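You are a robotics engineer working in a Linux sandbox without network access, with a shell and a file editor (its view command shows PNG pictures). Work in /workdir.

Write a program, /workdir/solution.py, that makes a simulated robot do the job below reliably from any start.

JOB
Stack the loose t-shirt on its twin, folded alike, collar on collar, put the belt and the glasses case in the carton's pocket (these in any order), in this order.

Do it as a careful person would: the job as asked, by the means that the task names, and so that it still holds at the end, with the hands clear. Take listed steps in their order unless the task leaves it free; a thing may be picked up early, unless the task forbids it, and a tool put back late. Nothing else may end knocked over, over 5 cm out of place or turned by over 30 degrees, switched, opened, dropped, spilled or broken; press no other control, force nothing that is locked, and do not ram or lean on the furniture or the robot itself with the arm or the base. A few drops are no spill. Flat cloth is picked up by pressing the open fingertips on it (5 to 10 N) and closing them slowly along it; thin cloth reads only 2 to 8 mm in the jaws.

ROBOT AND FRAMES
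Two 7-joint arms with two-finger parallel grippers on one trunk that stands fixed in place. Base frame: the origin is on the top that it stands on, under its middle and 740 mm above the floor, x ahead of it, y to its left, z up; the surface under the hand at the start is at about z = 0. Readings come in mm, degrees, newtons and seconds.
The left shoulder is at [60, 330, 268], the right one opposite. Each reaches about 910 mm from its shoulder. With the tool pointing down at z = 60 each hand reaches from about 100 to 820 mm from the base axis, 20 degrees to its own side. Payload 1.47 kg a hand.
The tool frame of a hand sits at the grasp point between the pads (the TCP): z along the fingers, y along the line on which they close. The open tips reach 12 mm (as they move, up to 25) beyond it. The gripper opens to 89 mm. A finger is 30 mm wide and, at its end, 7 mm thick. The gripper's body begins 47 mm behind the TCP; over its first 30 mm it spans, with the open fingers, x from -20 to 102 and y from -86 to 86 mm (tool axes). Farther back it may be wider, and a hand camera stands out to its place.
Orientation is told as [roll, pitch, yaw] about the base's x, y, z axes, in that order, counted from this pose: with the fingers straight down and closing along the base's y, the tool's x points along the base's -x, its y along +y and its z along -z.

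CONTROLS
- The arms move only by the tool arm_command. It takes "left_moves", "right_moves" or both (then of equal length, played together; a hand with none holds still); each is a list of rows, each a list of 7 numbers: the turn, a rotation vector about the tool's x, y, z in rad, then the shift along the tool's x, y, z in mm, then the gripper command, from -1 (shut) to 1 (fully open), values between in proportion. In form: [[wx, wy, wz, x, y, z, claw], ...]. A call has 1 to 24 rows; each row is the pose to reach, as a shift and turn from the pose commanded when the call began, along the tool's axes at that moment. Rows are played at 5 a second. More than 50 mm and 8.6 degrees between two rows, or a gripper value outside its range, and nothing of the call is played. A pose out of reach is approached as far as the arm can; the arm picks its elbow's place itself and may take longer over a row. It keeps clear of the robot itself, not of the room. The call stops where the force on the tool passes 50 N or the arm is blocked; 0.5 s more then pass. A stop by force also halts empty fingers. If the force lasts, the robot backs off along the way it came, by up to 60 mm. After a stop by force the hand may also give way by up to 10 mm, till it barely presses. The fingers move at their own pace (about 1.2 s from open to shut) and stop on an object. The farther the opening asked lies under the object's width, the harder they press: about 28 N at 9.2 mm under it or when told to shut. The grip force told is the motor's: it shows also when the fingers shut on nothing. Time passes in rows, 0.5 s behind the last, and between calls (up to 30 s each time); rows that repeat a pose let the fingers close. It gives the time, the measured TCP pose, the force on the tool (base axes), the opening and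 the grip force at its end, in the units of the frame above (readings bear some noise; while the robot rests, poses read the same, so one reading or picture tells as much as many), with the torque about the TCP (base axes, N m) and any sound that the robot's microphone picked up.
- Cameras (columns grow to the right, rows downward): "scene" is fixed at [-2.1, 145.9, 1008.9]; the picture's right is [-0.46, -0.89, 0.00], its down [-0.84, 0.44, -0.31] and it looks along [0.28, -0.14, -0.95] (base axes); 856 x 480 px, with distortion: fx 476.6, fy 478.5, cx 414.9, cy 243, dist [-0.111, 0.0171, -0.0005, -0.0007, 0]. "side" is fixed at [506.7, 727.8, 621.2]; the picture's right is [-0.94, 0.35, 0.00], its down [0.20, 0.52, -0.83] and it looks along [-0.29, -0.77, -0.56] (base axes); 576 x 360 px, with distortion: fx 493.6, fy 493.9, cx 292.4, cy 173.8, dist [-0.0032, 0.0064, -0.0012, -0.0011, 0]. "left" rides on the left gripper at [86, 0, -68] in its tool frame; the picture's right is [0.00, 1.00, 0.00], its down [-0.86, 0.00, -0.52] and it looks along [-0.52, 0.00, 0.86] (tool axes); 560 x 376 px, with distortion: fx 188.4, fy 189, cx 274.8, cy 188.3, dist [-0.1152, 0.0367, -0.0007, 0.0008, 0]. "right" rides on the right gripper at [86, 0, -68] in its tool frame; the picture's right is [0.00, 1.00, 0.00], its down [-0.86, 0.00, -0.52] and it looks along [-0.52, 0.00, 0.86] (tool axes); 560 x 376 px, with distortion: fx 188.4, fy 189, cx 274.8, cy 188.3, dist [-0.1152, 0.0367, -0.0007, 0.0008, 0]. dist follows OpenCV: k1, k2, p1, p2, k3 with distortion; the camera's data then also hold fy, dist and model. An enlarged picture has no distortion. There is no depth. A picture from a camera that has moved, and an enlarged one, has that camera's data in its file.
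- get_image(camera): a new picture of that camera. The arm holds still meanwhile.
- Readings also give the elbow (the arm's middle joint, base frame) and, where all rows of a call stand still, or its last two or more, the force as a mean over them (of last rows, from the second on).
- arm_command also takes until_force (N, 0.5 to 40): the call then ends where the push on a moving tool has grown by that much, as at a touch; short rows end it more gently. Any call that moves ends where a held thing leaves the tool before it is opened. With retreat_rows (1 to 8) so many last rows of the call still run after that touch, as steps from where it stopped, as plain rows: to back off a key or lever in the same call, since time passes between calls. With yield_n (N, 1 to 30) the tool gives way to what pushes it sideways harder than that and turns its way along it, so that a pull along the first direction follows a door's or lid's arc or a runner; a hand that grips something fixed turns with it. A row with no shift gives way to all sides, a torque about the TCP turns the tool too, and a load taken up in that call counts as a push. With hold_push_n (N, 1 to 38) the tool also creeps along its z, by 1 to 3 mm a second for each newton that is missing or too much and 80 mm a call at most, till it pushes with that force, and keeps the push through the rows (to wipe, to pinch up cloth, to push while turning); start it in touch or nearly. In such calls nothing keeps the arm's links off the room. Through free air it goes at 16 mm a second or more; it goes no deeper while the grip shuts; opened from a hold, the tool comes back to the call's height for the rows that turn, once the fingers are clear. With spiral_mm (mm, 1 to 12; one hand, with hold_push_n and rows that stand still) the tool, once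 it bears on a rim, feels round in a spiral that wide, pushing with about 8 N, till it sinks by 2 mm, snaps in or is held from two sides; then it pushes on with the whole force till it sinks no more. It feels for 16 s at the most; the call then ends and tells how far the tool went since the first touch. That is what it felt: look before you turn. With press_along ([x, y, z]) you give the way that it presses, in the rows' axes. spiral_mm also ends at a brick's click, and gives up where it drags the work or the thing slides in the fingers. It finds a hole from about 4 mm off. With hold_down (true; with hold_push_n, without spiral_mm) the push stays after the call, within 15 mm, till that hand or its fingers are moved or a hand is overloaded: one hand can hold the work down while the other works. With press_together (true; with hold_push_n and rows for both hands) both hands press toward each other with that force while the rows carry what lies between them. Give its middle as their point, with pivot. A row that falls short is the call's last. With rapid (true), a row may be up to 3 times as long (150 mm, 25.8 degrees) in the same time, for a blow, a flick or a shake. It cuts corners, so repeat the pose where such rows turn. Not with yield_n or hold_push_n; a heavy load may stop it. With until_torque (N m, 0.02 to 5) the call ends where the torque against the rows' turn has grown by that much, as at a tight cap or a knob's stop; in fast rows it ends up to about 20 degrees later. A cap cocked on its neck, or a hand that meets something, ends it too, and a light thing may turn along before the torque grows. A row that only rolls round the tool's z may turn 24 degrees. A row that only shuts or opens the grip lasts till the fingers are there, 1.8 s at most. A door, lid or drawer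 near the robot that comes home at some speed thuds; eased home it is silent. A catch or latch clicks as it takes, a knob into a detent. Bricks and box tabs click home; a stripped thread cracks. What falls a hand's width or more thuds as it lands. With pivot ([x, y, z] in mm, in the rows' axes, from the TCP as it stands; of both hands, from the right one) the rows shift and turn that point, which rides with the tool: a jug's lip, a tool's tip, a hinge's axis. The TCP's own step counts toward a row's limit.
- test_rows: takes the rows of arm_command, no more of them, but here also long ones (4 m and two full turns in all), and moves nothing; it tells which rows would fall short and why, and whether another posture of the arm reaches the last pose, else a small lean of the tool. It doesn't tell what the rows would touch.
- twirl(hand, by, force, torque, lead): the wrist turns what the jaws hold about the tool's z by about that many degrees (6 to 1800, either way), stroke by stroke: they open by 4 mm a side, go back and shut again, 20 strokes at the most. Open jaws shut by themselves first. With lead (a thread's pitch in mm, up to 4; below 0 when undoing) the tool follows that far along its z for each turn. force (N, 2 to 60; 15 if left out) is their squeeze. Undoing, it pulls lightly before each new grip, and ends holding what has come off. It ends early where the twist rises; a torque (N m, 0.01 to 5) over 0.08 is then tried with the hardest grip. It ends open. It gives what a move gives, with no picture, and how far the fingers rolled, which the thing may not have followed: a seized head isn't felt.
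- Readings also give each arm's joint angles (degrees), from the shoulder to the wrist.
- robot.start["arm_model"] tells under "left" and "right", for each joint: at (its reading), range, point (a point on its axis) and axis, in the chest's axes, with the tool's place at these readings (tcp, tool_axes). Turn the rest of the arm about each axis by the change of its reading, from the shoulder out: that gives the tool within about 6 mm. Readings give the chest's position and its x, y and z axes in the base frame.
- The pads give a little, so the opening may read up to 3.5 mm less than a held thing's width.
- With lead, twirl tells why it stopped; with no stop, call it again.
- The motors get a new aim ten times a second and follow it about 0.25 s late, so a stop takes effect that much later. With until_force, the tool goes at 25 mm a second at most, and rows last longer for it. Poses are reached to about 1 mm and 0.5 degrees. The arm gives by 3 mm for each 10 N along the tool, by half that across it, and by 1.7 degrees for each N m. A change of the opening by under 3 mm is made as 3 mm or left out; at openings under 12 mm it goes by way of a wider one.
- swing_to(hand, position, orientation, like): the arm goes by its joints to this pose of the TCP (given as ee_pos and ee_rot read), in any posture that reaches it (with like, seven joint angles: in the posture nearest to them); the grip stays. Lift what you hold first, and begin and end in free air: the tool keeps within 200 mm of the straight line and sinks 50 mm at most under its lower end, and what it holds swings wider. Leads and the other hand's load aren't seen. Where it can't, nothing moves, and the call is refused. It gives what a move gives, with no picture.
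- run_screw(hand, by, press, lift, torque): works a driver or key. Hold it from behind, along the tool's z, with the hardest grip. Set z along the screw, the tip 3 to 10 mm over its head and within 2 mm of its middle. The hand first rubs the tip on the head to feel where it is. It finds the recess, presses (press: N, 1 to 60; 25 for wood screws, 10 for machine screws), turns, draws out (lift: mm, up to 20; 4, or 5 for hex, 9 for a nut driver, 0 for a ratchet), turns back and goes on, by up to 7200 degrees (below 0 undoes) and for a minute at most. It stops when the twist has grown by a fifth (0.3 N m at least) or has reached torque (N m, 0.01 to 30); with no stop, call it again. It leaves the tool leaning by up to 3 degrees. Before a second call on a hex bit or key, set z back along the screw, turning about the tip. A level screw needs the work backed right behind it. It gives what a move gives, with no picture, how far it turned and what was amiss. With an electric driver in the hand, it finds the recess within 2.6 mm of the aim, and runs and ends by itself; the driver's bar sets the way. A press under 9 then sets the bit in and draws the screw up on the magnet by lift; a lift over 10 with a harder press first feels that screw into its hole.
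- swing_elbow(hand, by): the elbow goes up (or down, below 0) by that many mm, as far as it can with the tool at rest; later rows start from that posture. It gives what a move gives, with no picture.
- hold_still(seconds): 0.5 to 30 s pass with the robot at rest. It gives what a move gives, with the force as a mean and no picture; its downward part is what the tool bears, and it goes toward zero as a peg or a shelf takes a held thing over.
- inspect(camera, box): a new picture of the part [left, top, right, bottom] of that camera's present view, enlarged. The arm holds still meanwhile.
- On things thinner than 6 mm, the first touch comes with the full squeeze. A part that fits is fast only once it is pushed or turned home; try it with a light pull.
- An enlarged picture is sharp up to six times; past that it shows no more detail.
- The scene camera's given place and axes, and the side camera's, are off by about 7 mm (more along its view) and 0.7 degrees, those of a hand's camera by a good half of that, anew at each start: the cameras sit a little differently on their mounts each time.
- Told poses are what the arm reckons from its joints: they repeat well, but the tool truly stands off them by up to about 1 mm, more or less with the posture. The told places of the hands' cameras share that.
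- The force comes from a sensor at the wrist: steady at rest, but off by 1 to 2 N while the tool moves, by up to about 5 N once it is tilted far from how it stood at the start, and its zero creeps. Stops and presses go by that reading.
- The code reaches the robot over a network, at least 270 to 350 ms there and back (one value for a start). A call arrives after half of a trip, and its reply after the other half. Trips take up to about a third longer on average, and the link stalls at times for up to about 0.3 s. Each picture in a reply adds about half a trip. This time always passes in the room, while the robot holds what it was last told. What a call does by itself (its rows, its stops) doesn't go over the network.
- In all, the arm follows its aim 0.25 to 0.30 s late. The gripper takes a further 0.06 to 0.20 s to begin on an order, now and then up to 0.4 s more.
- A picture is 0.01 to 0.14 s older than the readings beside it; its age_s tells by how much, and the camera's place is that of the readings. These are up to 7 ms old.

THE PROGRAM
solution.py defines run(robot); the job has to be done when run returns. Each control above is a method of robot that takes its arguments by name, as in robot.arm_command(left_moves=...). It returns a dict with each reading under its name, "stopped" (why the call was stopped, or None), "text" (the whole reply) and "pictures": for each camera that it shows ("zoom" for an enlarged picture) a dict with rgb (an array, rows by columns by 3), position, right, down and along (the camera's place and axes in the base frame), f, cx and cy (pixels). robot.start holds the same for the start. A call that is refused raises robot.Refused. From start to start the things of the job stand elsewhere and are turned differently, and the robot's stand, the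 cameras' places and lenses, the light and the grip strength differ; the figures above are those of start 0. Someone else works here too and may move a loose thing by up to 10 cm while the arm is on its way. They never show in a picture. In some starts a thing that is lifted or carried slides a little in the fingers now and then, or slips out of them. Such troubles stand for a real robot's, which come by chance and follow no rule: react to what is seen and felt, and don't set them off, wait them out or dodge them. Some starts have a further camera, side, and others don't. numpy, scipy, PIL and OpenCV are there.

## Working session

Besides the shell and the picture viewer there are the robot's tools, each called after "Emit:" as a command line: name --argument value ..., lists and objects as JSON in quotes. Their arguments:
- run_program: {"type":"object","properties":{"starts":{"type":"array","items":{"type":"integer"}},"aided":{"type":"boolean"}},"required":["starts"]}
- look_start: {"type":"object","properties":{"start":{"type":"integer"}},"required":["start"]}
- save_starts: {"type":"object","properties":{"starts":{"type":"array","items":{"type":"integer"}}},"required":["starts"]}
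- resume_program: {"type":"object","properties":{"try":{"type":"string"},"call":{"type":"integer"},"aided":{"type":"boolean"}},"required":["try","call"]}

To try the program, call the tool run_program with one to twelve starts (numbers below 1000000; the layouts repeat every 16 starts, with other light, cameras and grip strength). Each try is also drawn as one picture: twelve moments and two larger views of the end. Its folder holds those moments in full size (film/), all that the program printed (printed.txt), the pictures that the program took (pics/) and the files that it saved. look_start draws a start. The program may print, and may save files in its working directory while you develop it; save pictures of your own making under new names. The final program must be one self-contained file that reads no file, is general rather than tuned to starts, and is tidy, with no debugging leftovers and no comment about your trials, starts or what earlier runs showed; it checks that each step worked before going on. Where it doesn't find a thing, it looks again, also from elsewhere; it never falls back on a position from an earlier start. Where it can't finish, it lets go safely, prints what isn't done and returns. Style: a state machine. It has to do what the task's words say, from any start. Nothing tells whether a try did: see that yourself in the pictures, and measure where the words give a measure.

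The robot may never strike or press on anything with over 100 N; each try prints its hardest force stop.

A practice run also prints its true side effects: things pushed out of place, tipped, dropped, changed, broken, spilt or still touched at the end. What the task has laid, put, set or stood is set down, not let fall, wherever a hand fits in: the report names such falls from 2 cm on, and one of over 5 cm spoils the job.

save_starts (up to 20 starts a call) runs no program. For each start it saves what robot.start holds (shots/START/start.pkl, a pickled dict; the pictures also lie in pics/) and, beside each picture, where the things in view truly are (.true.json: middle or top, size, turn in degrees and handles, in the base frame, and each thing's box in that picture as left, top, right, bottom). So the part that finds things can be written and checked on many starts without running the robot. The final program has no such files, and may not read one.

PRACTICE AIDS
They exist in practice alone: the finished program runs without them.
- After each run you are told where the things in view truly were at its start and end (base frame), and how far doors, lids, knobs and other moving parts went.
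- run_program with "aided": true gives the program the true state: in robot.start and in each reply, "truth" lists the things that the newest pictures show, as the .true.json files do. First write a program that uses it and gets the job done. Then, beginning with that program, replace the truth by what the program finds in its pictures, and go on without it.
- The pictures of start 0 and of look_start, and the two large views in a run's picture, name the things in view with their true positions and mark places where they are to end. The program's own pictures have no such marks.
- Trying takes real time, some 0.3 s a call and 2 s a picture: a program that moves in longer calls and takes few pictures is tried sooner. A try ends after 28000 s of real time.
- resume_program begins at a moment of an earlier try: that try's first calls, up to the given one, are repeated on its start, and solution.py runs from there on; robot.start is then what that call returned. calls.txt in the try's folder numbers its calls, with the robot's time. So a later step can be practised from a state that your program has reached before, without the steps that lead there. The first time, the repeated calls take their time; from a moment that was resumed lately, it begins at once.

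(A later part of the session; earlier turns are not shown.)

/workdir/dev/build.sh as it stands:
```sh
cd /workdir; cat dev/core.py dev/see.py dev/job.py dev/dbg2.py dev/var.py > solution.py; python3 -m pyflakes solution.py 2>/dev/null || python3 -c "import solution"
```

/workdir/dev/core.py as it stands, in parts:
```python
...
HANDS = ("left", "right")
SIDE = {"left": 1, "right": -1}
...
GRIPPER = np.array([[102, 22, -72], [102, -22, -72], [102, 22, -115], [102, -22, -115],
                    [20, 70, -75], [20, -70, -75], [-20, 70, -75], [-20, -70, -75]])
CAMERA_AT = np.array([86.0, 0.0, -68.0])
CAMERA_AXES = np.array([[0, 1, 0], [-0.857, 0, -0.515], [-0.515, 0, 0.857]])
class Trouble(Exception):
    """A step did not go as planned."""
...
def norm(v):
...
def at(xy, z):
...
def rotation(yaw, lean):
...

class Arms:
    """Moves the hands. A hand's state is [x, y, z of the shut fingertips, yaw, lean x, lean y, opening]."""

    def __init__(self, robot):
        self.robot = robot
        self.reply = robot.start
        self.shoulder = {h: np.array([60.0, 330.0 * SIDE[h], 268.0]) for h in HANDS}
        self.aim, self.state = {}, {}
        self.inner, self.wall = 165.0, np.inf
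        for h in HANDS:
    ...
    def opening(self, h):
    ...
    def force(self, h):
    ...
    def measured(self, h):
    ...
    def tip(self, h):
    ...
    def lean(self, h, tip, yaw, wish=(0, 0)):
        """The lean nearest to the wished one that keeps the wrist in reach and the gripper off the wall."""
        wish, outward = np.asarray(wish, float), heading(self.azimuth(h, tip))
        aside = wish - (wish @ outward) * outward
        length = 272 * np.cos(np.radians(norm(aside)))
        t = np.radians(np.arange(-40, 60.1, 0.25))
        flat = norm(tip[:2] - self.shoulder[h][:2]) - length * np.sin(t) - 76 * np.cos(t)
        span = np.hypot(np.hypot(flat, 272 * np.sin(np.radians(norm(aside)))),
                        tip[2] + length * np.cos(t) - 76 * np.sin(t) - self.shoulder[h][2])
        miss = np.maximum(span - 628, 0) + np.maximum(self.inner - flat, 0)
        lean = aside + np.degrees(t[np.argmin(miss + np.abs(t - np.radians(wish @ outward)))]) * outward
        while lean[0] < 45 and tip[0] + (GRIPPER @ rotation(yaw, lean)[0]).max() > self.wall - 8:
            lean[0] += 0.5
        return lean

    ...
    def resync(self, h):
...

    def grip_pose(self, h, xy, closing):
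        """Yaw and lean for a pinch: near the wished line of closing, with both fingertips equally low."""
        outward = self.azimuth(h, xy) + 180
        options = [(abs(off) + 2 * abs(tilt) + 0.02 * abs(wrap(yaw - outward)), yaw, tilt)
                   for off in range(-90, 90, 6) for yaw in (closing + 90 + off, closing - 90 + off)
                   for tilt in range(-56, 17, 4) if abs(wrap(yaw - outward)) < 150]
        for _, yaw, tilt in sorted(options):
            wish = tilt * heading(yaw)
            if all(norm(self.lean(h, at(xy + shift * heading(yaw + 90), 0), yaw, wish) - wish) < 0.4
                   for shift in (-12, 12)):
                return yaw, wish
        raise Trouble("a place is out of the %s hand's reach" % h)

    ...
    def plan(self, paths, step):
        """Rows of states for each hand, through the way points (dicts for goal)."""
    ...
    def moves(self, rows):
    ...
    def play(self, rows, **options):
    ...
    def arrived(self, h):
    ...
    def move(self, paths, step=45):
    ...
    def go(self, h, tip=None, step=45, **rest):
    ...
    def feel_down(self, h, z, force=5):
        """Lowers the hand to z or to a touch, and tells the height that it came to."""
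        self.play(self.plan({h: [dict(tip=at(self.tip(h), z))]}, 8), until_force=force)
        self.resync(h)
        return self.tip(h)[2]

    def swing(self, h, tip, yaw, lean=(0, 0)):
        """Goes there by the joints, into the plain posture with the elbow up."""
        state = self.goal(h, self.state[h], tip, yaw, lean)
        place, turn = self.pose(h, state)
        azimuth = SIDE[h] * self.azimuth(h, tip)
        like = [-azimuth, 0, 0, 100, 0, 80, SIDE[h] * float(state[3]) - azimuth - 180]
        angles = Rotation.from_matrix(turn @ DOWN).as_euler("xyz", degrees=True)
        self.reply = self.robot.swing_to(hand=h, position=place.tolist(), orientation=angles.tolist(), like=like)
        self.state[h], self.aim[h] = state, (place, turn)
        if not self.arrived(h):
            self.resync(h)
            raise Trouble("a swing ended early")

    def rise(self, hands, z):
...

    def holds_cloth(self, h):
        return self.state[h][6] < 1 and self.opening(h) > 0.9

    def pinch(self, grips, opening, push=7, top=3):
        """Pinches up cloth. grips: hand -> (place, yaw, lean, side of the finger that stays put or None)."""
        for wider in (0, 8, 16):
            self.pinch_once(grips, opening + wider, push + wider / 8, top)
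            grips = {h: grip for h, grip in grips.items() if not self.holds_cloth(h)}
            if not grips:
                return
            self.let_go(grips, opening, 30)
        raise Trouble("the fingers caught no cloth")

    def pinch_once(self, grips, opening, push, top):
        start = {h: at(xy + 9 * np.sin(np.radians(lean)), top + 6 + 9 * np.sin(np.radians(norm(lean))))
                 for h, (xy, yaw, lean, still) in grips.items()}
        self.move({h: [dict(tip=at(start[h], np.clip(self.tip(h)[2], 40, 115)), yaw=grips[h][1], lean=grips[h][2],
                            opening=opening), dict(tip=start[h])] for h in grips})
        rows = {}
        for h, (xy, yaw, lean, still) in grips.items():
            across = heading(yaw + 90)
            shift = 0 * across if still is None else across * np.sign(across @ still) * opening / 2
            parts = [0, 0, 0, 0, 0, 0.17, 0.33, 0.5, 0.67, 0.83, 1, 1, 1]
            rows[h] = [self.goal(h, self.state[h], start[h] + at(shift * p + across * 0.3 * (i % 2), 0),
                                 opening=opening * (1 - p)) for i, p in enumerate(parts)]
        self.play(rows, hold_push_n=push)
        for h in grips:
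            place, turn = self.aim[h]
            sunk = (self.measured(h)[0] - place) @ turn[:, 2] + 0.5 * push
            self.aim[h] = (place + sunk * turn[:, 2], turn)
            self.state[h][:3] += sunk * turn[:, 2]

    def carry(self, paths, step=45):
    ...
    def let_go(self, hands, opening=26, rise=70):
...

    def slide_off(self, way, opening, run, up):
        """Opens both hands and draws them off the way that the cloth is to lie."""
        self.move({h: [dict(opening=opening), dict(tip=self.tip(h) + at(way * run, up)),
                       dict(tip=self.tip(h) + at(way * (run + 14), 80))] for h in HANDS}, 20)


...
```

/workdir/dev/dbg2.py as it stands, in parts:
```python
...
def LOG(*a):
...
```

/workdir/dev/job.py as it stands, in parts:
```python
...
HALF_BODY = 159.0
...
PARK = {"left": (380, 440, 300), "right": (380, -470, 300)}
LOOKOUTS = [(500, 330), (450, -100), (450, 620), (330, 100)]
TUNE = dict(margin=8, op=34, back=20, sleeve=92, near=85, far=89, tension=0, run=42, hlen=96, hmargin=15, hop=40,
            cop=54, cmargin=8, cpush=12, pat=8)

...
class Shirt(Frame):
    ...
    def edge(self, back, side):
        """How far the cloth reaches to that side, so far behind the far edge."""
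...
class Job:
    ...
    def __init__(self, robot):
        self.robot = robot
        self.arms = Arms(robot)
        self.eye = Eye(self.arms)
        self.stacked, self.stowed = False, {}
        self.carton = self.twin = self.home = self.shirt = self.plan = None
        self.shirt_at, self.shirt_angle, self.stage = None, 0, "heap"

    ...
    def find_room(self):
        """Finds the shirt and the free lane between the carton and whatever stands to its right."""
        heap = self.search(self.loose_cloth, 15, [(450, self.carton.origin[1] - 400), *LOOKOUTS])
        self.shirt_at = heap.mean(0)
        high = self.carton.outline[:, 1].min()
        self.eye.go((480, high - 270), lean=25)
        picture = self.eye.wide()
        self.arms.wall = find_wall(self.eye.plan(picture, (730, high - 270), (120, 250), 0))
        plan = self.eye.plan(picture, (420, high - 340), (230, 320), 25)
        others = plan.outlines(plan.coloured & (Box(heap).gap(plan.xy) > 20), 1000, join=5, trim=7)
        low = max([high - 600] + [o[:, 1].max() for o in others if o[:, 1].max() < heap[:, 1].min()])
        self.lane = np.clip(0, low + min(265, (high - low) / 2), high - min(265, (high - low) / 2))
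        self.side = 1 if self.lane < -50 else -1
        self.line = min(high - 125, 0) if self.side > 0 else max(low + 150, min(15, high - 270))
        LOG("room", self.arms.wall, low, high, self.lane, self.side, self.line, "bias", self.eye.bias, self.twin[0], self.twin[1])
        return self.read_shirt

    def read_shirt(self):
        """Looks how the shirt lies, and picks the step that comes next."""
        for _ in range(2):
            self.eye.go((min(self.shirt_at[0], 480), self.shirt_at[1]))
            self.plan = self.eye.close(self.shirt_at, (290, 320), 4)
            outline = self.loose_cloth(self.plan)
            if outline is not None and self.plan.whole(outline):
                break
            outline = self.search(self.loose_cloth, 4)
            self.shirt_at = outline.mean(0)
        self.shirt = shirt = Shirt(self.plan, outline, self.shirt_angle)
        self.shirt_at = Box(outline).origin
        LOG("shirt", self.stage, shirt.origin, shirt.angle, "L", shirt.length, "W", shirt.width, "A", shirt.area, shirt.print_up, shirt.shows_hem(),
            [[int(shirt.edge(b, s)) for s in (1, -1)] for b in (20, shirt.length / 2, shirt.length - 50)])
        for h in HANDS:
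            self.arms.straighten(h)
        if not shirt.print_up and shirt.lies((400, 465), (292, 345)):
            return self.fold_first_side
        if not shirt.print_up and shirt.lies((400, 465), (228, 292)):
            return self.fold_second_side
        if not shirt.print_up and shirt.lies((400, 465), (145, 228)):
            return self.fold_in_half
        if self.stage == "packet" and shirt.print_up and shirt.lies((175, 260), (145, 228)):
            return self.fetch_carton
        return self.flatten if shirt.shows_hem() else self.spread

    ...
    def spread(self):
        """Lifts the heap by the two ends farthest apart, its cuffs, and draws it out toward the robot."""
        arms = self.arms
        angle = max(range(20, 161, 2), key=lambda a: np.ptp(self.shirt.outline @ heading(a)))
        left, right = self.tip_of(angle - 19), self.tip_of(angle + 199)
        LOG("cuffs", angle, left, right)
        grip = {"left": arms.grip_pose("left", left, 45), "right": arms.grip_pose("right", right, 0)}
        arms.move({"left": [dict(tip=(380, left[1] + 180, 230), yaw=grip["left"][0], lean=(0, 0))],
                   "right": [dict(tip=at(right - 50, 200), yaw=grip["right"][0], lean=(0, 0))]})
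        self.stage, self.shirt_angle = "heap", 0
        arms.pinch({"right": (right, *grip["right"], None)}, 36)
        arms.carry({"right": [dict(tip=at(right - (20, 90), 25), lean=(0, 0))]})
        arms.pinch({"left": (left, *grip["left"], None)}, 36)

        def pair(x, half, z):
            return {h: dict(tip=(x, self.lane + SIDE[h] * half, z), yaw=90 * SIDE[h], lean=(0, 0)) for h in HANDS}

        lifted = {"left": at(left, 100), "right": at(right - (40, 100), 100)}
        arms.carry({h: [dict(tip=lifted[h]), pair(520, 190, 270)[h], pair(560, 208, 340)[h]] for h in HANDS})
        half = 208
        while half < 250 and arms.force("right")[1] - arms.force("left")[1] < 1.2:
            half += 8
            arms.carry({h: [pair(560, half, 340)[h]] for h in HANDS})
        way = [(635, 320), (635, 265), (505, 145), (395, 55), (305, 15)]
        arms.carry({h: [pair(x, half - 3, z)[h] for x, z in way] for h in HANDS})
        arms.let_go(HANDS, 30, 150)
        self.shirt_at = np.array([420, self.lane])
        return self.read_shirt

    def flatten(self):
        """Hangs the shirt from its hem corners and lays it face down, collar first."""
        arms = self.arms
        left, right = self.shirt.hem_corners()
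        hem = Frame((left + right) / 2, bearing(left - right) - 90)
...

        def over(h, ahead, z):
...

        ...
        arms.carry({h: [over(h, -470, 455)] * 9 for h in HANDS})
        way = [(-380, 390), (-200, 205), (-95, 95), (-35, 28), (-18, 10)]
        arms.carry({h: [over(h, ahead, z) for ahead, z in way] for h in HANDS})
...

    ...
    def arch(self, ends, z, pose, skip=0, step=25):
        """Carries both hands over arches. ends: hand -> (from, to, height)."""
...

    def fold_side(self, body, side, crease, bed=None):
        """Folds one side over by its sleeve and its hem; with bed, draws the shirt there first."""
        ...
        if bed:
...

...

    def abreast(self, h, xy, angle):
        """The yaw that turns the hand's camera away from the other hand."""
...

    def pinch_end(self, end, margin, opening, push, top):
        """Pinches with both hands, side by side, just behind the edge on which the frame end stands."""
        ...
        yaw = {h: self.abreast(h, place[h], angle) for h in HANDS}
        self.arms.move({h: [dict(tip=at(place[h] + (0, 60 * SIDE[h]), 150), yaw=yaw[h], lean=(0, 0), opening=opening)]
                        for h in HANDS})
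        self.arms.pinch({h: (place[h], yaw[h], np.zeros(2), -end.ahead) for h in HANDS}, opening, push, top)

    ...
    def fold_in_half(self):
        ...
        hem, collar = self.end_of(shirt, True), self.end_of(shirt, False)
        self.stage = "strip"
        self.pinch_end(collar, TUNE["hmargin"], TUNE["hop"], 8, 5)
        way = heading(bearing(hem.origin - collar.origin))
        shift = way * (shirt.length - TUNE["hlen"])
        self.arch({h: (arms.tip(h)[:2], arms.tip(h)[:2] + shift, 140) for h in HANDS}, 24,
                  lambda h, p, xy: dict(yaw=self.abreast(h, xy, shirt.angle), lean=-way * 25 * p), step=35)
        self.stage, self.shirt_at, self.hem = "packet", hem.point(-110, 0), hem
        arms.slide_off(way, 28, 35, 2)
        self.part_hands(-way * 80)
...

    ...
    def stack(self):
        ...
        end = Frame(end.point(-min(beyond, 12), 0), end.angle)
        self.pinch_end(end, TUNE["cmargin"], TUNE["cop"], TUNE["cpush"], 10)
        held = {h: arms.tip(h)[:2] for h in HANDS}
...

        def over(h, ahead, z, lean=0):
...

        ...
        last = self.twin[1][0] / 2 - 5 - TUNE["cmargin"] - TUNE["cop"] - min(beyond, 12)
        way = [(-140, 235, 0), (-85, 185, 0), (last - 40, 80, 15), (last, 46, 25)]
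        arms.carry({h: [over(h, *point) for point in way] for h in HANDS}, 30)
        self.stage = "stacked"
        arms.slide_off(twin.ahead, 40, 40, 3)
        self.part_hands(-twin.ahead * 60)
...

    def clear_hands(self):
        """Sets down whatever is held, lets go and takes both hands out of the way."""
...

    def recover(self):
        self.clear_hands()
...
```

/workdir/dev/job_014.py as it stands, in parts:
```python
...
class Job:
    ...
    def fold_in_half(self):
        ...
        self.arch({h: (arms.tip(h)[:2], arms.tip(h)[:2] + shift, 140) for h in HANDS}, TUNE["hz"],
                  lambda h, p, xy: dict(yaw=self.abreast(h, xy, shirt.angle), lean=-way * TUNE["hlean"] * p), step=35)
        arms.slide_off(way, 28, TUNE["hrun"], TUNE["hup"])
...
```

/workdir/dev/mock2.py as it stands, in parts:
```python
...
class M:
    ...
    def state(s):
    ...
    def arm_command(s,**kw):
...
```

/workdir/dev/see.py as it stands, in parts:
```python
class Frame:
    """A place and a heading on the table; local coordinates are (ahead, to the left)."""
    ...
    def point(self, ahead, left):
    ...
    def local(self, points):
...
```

View /workdir/v/fold_first_side.png

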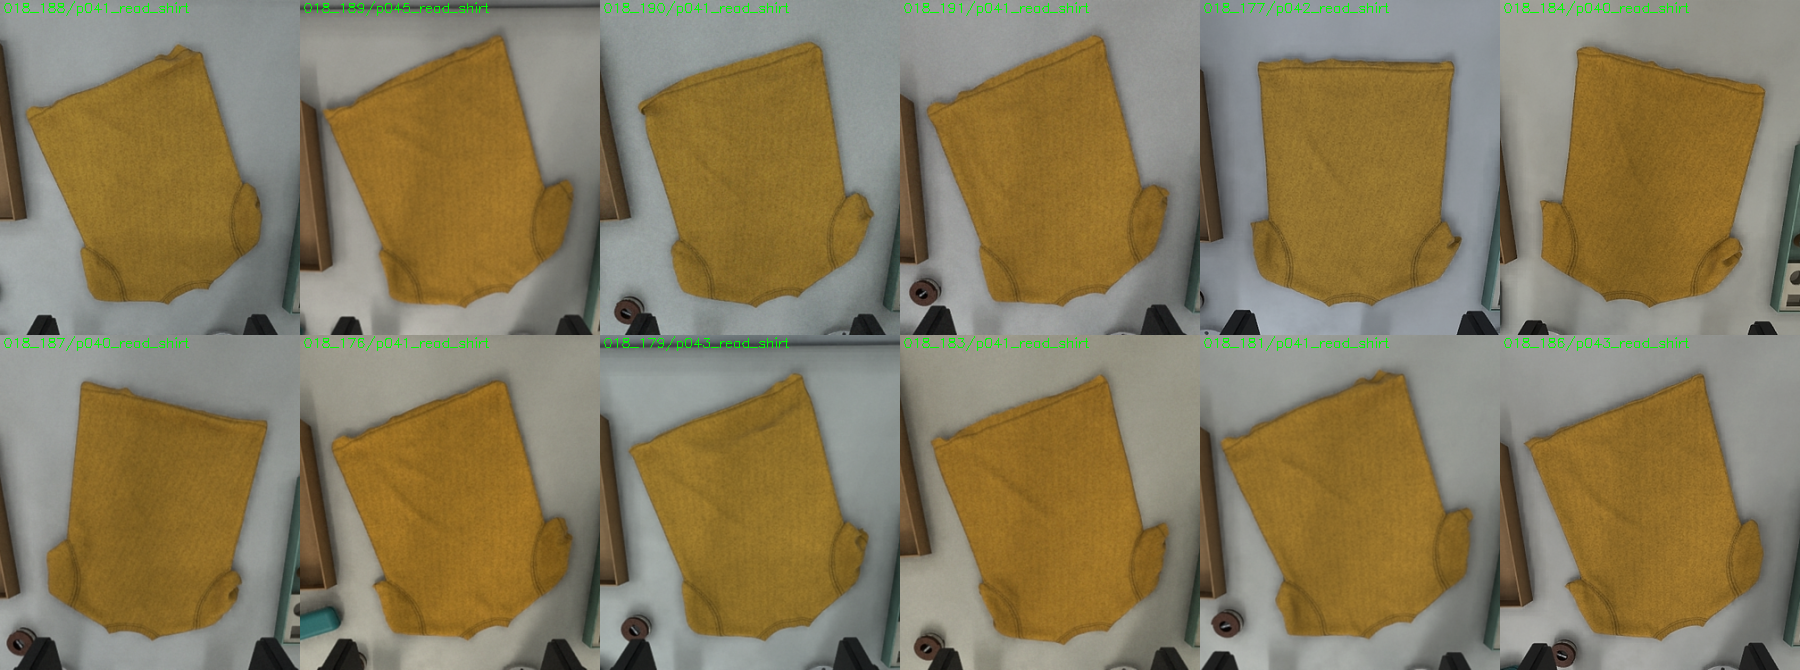

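View /workdir/v/fold_second_side.png

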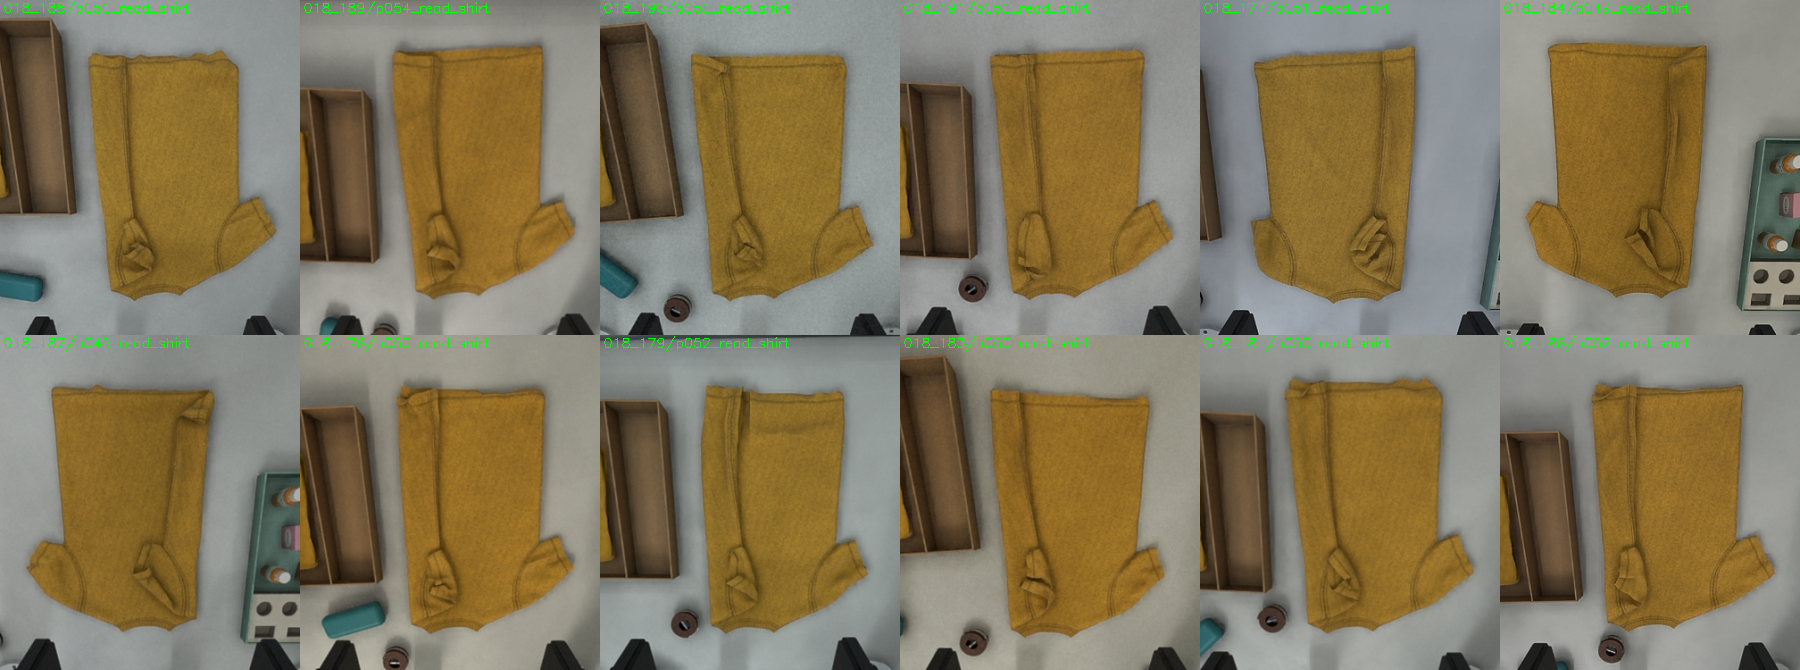

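```bash
cd /workdir && cp dev/job.py dev/job_018.py && cp dev/core.py dev/core_018.py
python3 - <<'E'
import re
p='/workdir/dev/core.py'; s=open(p).read()
def rep(a,b):
    global s
    assert s.count(a)==1,(s.count(a),a); s=s.replace(a,b)
rep("""CAMERA_AT =""","""WRIST_BEHIND, WRIST_RADIUS = 290, 58
CAMERA_AT =""")
rep("""class Arms:
""",'''def bulk(turn):
    """How far the gripper and the wrist stand out beyond the fingertips, along the base's x."""
    return max((GRIPPER @ turn[0]).max(), WRIST_RADIUS - WRIST_BEHIND * turn[0, 2])


class Arms:
''')
rep("keeps the wrist in reach and the gripper off the wall","keeps the wrist in reach and the hand off the wall")
rep("tip[0] + (GRIPPER @ rotation(yaw, lean)[0]).max() > self.wall - 8","tip[0] + bulk(rotation(yaw, lean)) > self.wall - 8")
rep('''    def grip_pose(''','''    def rejoin(self, h):
        """A stop may leave the hand leaning as its state cannot tell; this turns it back about its tips."""
        *row, claw = self.moves({h: [self.state[h]]})[h + "_moves"][0]
        count = int(max(norm(row[:3]) / 0.05, norm(row[3:]) / 10))
        if count:
            rows = [[v * (i + 1) / count for v in row] + [claw] for i in range(count)]
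            self.reply = self.robot.arm_command(**{h + "_moves": rows})
            self.resync(h)

    def grip_pose(''')
rep('''        self.play(self.plan({h: [dict(tip=at(self.tip(h), z))]}, 8), until_force=force)''',
'''        step = max(8, (self.tip(h)[2] - z) / 16)
        self.play(self.plan({h: [dict(tip=at(self.tip(h), z))]}, step), until_force=force)''')
rep('''        if not self.arrived(h):
            self.resync(h)
            raise Trouble("a swing ended early")''','''        if self.reply["stopped"] or not self.arrived(h):
            self.resync(h)
            raise Trouble("a swing ended early")''')
rep('''        for h in grips:
            place, turn = self.aim[h]
            sunk = (self.measured(h)[0] - place) @ turn[:, 2] + 0.5 * push
''','''        if self.reply["stopped"]:
            for h in grips:
                self.resync(h)
            self.let_go(grips, opening, 30)
            return
        for h in grips:
            place, turn = self.aim[h]
            sunk = (self.measured(h)[0] - place - 0.8 * self.force(h)) @ turn[:, 2]
''')
rep('''    def holds_cloth(self, h):
        return self.state[h][6] < 1 and self.opening(h) > 0.9

    def pinch(self, grips, opening, push=7, top=3):''','''    def holds_cloth(self, h, least=0.9):
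        return self.state[h][6] < 1 and self.opening(h) > least

    def pinch(self, grips, opening, push=7, top=3, least=0.9):''')
rep("if not self.holds_cloth(h)}","if not self.holds_cloth(h, least if wider < 16 else 0.9)}")
rep('''    def slide_off(self, way, opening, run, up):
        """Opens both hands and draws them off the way that the cloth is to lie."""''','''    def slide_off(self, hands, way, opening, run, up):
        """Opens the hands and draws them off the way that the cloth is to lie."""''')
rep("80))] for h in HANDS}, 20)","80))] for h in hands}, 20)")
open(p,'w').write(s)

p='/workdir/dev/job.py'; s=open(p).read()
rep("""hlen=96, hmargin=15, hop=40,
            cop=54, cmargin=8, cpush=12, pat=8)""","""hlen=90, hmargin=15, hop=40,
            cop=54, cmargin=8, cpush=12, pat=8, second="two", lift=0, hlean=12, bed=615)""")
rep("self.line = min(high - 125, 0) if","self.line = min(high - 125, -55) if")
rep("self.carton = self.twin = self.home =","self.carton = self.twin = self.home = self.hem =")
rep("""if self.stage == "packet" and shirt.print_up""","""if self.hem is not None and shirt.print_up""")
rep("(305, 15)]","(305, 13)]")
rep("(-35, 28), (-18, 10)]","(-35, 26), (-18, 8)]")
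a=s.index("    def fold_side("); b=s.index("    def abreast(")
s=s[:a]+'''    def fold_side(self, body, side, holds, bed=None):
        """Folds one side over; with bed, draws the shirt there first. holds: hand -> (distance from the hem, crease)."""
        arms, shirt = self.arms, self.shirt
        op = TUNE["op"]
        middle = side * shirt.local(body.origin)[1]
        place = {h: body.point(-back, side * min(shirt.edge(back, side) - middle - 2 + TUNE["margin"] - op / 2, 200))
                 for h, (back, _) in holds.items()}
        grip = {h: arms.grip_pose(h, place[h], body.angle + 90) for h in holds}
        arms.move({h: [dict(tip=at(place[h] - (20, 0), 170), yaw=grip[h][0], lean=(0, 0))] for h in holds})
        self.stage = "flat"
        arms.pinch({h: (place[h], *grip[h], -side * body.left) for h in holds}, op)
        held = {h: body.local(arms.tip(h)) for h in holds}
        if bed:
            drawn = {h: bed.point(*held[h]) - side * bed.left * 22 for h in holds}
            arms.carry({h: [dict(tip=at(arms.tip(h), 23), lean=(0, 0)),
                            dict(tip=at((arms.tip(h)[:2] + drawn[h]) / 2, 58)),
                            dict(tip=at(drawn[h], 58), yaw=grip[h][0] + bed.angle - body.angle)] for h in holds}, 20)
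            body = Frame(bed.point(0, -side * 14), bed.angle)
        ends = {h: (body.point(*held[h]), body.point(held[h][0], side * (2 * crease + 20) - held[h][1]),
                    max(0.8 * (abs(held[h][1]) - crease), 0 if bed else TUNE["lift"])) for h, (_, crease) in holds.items()}
        self.arch(ends, 10, lambda h, p, xy: dict(lean=(0, 0)), skip=3 if bed else 0)
        self.shirt_at, self.shirt_angle = body.point(-215, 0), body.angle
        arms.slide_off(holds, -side * body.left, 26, TUNE["run"], 0)

    def fold_first_side(self):
        near, far = HANDS[::-1] if self.side > 0 else HANDS
        bed = Frame((min(TUNE["bed"], self.arms.wall - 75), self.line), 0)
        self.fold_side(self.shirt, self.side, {near: (self.shirt.length - TUNE["sleeve"], TUNE["near"]), far: (TUNE["back"], TUNE["far"])}, bed)
        return self.read_shirt

    def fold_second_side(self):
        shirt, side = self.shirt, -self.side
        near, far = HANDS[::-1] if self.side > 0 else HANDS
        middle = shirt.edge(120, side) - HALF_BODY
        folded = [shirt.edge(back, -side) + middle for back in (shirt.length - 92, shirt.length / 2, 20)]
        LOG("first fold at", np.array(folded), "centre", shirt.point(0, side * middle))
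        more = np.clip(TUNE["near"] + 2 - folded[1], -10, 10) / 2
        body = Frame(shirt.point(0, side * middle), shirt.angle)
        sleeve, hem = (shirt.length - TUNE["sleeve"], TUNE["near"] + more), (TUNE["back"], TUNE["far"] + TUNE.get("wider", 6) + more)
        steps = dict(two=[{near: sleeve, far: hem}], hem=[{near: hem}, {near: sleeve}], sleeve=[{near: sleeve}, {near: hem}])[TUNE["second"]]
        if len(steps) > 1:
            self.arms.go(far, PARK[far], yaw=180, lean=(0, 0))
        for holds in steps:
            self.fold_side(body, side, holds)
        return self.read_shirt

'''+s[b:]
rep('''    def pinch_end(self, end, margin, opening, push, top):''','''    def pinch_end(self, end, margin, opening, push, top, least):''')
rep('''        self.arms.move({h: [dict(tip=at(place[h] + (0, 60 * SIDE[h]), 150), yaw=yaw[h], lean=(0, 0), opening=opening)]
                        for h in HANDS})
        self.arms.pinch({h: (place[h], yaw[h], np.zeros(2), -end.ahead) for h in HANDS}, opening, push, top)''',
'''        over = {h: dict(tip=at(place[h] + (0, 60 * SIDE[h]), 150), yaw=yaw[h], lean=(0, 0)) for h in HANDS}
        if end.origin[0] < 400:
            for h in HANDS:
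                self.arms.swing(h, **over[h])
        self.arms.move({h: [dict(over[h], opening=opening)] for h in HANDS})
        self.arms.pinch({h: (place[h], yaw[h], np.zeros(2), -end.ahead) for h in HANDS}, opening, push, top, least)''')
rep('''        self.stage = "strip"
        self.pinch_end(collar, TUNE["hmargin"], TUNE["hop"], 8, 5)''','''        self.stage, self.hem = "strip", hem
        self.pinch_end(collar, TUNE["hmargin"], TUNE["hop"], 8, 5, 0.9)''')
rep("140) for h in HANDS}, 24,","140) for h in HANDS}, 22,")
rep("lean=-way * 25 * p)","lean=-way * TUNE[\"hlean\"] * p)")
rep('''        self.stage, self.shirt_at, self.hem = "packet", hem.point(-110, 0), hem
        arms.slide_off(way,''','''        self.stage, self.shirt_at = "packet", hem.point(-110, 0)
        arms.slide_off(HANDS, way,''')
rep('''TUNE["cpush"], 10)''','''TUNE["cpush"], 10, 5)''')
rep("way = [(-140, 235, 0), (-85, 185, 0), (last - 40, 80, 15), (last, 46, 25)]","way = [(-140, 231, 0), (-85, 181, 0), (last - 40, 76, 15), (last, 42, 25)]")
rep("arms.slide_off(twin.ahead,","arms.slide_off(HANDS, twin.ahead,")
a=s.index("    def clear_hands("); b=s.index("    def recover(")
s=s[:a]+'''    def put_cloth_down(self):
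        """Lays what the hands still hold of the shirt in the free lane, or where they are if that is low."""
        arms = self.arms
        holding = [h for h in HANDS if arms.holds_cloth(h)]
        for h in HANDS:
            if h not in holding and holding:
                self.park(h)
        if holding and min(arms.tip(h)[2] for h in holding) > 100:
            middle = np.mean([arms.tip(h) for h in holding], axis=0)
            way = [at(middle, max(middle[2], 330)), (330, self.lane, 330), (380, self.lane, 200), (560, self.lane, 30)]
            arms.move({h: [dict(tip=arms.tip(h) - middle + p, lean=(0, 0)) for p in way] for h in holding})

    def park(self, h):
        arms = self.arms
        if arms.state[h][6] < 1:
            if arms.opening(h) > 0.9:
                with suppress(Trouble, self.robot.Refused):
                    arms.feel_down(h, 8)
            arms.let_go([h], min(arms.opening(h) + 8, 88) if arms.opening(h) > 20 else 40, 60)
        arms.rise([h], 170)
        if norm(arms.tip(h) - PARK[h]) > 20:
            arms.swing(h, PARK[h], 180)

    def clear_hands(self):
        """Sets down whatever is held, lets go and takes both hands out of the way."""
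        steps = [(self.arms.rejoin, h) for h in HANDS]
        if self.shirt is not None and not self.stacked:
            steps.append((self.put_cloth_down,))
        for step, *arguments in steps + [(self.park, h) for h in HANDS * 2]:
            with suppress(Trouble, self.robot.Refused):
                step(*arguments)

'''+s[b:]
open(p,'w').write(s)
E
cat > dev/var.py <<'E'
STARTS=[204,205,206,207,193,200,203,192,195,199,197,202]
def VARIANT(n):
    v=STARTS.index(n) if n in STARTS else 0
    flap=[dict(second='two',lift=48),dict(second='hem',wider=0,lift=40),dict(second='sleeve',wider=0,lift=40)][v%3]
    rest=[dict(hlen=90,cop=54),dict(hlen=78,cop=54),dict(hlen=90,cop=44),dict(hlen=78,cop=46,cmargin=4)][v%4]
    return dict(flap,**rest)
E
sh dev/build.sh; cat dev/mock2.py | head -70; for s in 204 205 206; do python3 dev/mock2.py $s 2>&1 | tail -5; done
```

```text
import sys,os,pickle,numpy as np,cv2
from scipy.spatial.transform import Rotation as R
n=int(sys.argv[1]); os.makedirs('/tmp/m/x_start%d'%n,exist_ok=True); os.chdir('/tmp/m/x_start%d'%n); open('log.txt','w')
sys.path.insert(0,'/workdir'); import solution as S
D=np.diag([-1.,1,-1]); off=300 if n%16 in(8,11) else 0
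def rect(c,a,l,w): F=S.Frame(c,a); return [F.point(i*l/2,j*w/2) for i,j in((1,1),(1,-1),(-1,-1),(-1,1))]
class M:
    class Refused(Exception): pass
    def __init__(s):
        s.start=pickle.load(open('/workdir/shots/%d/start.pkl'%(n%16),'rb'))
        s.r={k:v for k,v in s.start.items() if k not in('pictures','truth','arm_model')}; s.r['text']=''; s.r['stopped']=None
        s.shirt=[np.array(p)+(500,-100+off) for p in[(90,-80),(80,50),(-30,110),(-85,70),(-80,-60)]]; s.C=np.array([440.,230+off]); s.case=((200,150+off),20); s.belt=(100,160+off); s.done=set(); s.job=None
    def state(s):
        f=sys._getframe(); N=[]
        while f:
            N.append(f.f_code.co_name)
            if f.f_code.co_name=='run' and 'self' in f.f_locals: s.job=f.f_locals['self']
            f=f.f_back
        return N
    def arm_command(s,**kw):
        N=s.state(); j=s.job
        for h in('left','right'):
            m=kw.get(h+'_moves')
            if not m: continue
            m=np.array(m); assert len(m)<=24
            z=np.vstack([np.zeros(7),m]); assert np.linalg.norm(np.diff(z[:,3:6],axis=0),axis=1).max()<50
            A=R.from_euler('xyz',s.r[h+'_ee_rot'],degrees=True).as_matrix()@D
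            s.r[h+'_ee_pos']=(np.array(s.r[h+'_ee_pos'])+A@m[-1,3:6]-(A[:,2]*kw.get('hold_push_n',0)*0)).tolist()
            s.r[h+'_ee_rot']=R.from_matrix(A@R.from_rotvec(m[-1,:3]).as_matrix()@D).as_euler('xyz',degrees=True).tolist()
            s.r[h+'_opening']=round(max(52 if 'grasp' in N or 'stow' in N else 3,(m[-1,6]+1)*44.4),1); s.r[h+'_contact_force']=[0,-1 if h=='left' else 1,0]
        def sh(c,a,l,r,L=435): F=S.Frame(c,a); s.shirt=[F.point(*p) for p in[(0,l),(0,-r),(-270,-r),(-290,-r-(40 if r>150 else 0)),(-400,-r-(40 if r>150 else 0)),(-L,-50),(-L,50),(-400,l+(40 if l>150 else 0)),(-290,l+(40 if l>150 else 0)),(-270,l)]]
        if 'spread' in N: s.shirt=[np.array(p)+(0,j.lane) for p in[(580,150),(530,-160),(350,-170),(290,-220),(310,230),(360,180)]]
        if 'flatten' in N: a=np.clip(-j.lane/10,-20,20); sh((600,j.lane+4.4*a),a,159,159)
        if 'fold_first_side' in N: sh((635,j.line),0,*[95,159][::j.side])
        if 'fold_second_side' in N: sh((635,j.line),0,92,90)
        if 'fold_in_half' in N: s.shirt=rect((535,j.line),0,200,182); s.sail=(500,j.line)
        if 'stack' in N: s.shirt=None
        if 'slide_carton' in N and 'let_go' in N: s.C=np.array(s.r['left_ee_pos'][:2])+(0,160)
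        if 'stow' in N:
            if j.kind.name=='belt': s.belt=s.C+(-68,-119)
            else: s.case=(s.C+(62,-119),0)
        s.r['time_s']+=len(kw.get('right_moves') or kw.get('left_moves'))*.2+.9
        return dict(s.r)
    def test_rows(s,**k): return dict(text='every row is in reach')
    def swing_to(s,hand,position,orientation,like=None):
        s.r[hand+'_ee_pos']=position; s.r[hand+'_ee_rot']=orientation; return dict(s.r)
    def hold_still(s,**k): return dict(s.r)
    def draw(s,f,W,H):
        A=R.from_euler('xyz',s.r['left_ee_rot'],degrees=True).as_matrix()@D; ax=S.CAMERA_AXES@A.T
        c=dict(position=np.array(s.r['left_ee_pos'])+A@S.CAMERA_AT,right=ax[0],down=ax[1],along=ax[2],f=f,cx=W/2,cy=H/2)
        im=np.full((H,W,3),150,np.uint8)
        def poly(P,z,col): cv2.fillPoly(im,[(S.project(c,[S.at(p,z) for p in P])*16).astype(np.int32)],col,shift=4)
        poly(rect(s.C,0,281,324),45,(100,77,56)); poly(rect(s.C+(0,42),0,219,181),20,(140,100,33)); poly(rect((340,-565+off),0,316,190),25,(55,68,62))
        if s.shirt is not None: poly(s.shirt,4,(140,100,33))
        poly(rect(s.C+(-20,42),0,30,30),20,(170,45,30)); s.shirt is not None and hasattr(s,'sail') and poly(rect(s.sail,0,30,30),20,(170,45,30))
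        poly(rect(*s.case,125,50),22,(55,100,106)); poly([np.array(s.belt)+27*S.heading(a) for a in range(0,360,20)],15,(70,54,49))
        return dict(c,rgb=im)
    def inspect(s,camera,box): assert box[2]>box[0] and box[3]>box[1]; return dict(s.r,pictures={'zoom':s.draw(400,1190,800)})
    def get_image(s,camera): return dict(s.r,pictures={camera:s.draw(188,560,376)})
S.Arms.arrived=lambda s,h:True
S.run(M()); L=open('log.txt').readlines()
print(' '.join(l[3:].strip() for l in L if l.startswith('==')),len(L)); print(''.join([l for l in L if l.startswith(('TROUBLE','room'))]+L[-int(os.environ.get('N',2)):])[:3000])
survey calibrate find_room read_shirt spread read_shirt flatten read_shirt fold_first_side read_shirt fold_second_side read_shirt fold_in_half read_shirt fetch_carton stack check_stack pat check_stack return_carton find_thing approach grasp stow check_pocket find_thing approach grasp stow check_pocket finish 203
room 850.0 -469.0 68.0 -197.0 1 -57.0 bias [-0.2, -0.3, 0.0] [0.5, 41.8] [220.0, 182.9]
== finish
150 swing t=266 l[380,440,325] F[0,-1,0] o88.0 j[75,-45,-41,122,-27,94,-138] 

survey calibrate find_room read_shirt spread read_shirt flatten read_shirt fold_first_side read_shirt fold_second_side read_shirt fold_in_half read_shirt fetch_carton stack check_stack pat check_stack return_carton find_thing approach grasp stow check_pocket find_thing approach grasp stow check_pocket finish 209
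room 850.0 -469.0 68.0 -197.0 1 -57.0 bias [-0.2, -0.3, 0.0] [0.5, 41.8] [220.0, 182.9]
== finish
156 swing t=283 l[380,440,325] F[0,-1,0] o88.0 j[82,-40,-48,125,-28,85,-135] 

survey calibrate find_room read_shirt spread read_shirt flatten read_shirt fold_first_side read_shirt fold_second_side read_shirt fold_in_half read_shirt fetch_carton stack check_stack pat check_stack return_carton find_thing approach grasp stow check_pocket find_thing approach grasp stow check_pocket finish 209
room 850.0 -469.0 68.0 -197.0 1 -57.0 bias [-0.2, -0.3, 0.0] [0.5, 41.8] [220.0, 182.9]
== finish
156 swing t=282 l[380,440,325] F[0,-1,0] o88.0 j[62,-45,-44,131,-29,86,-150] 
```

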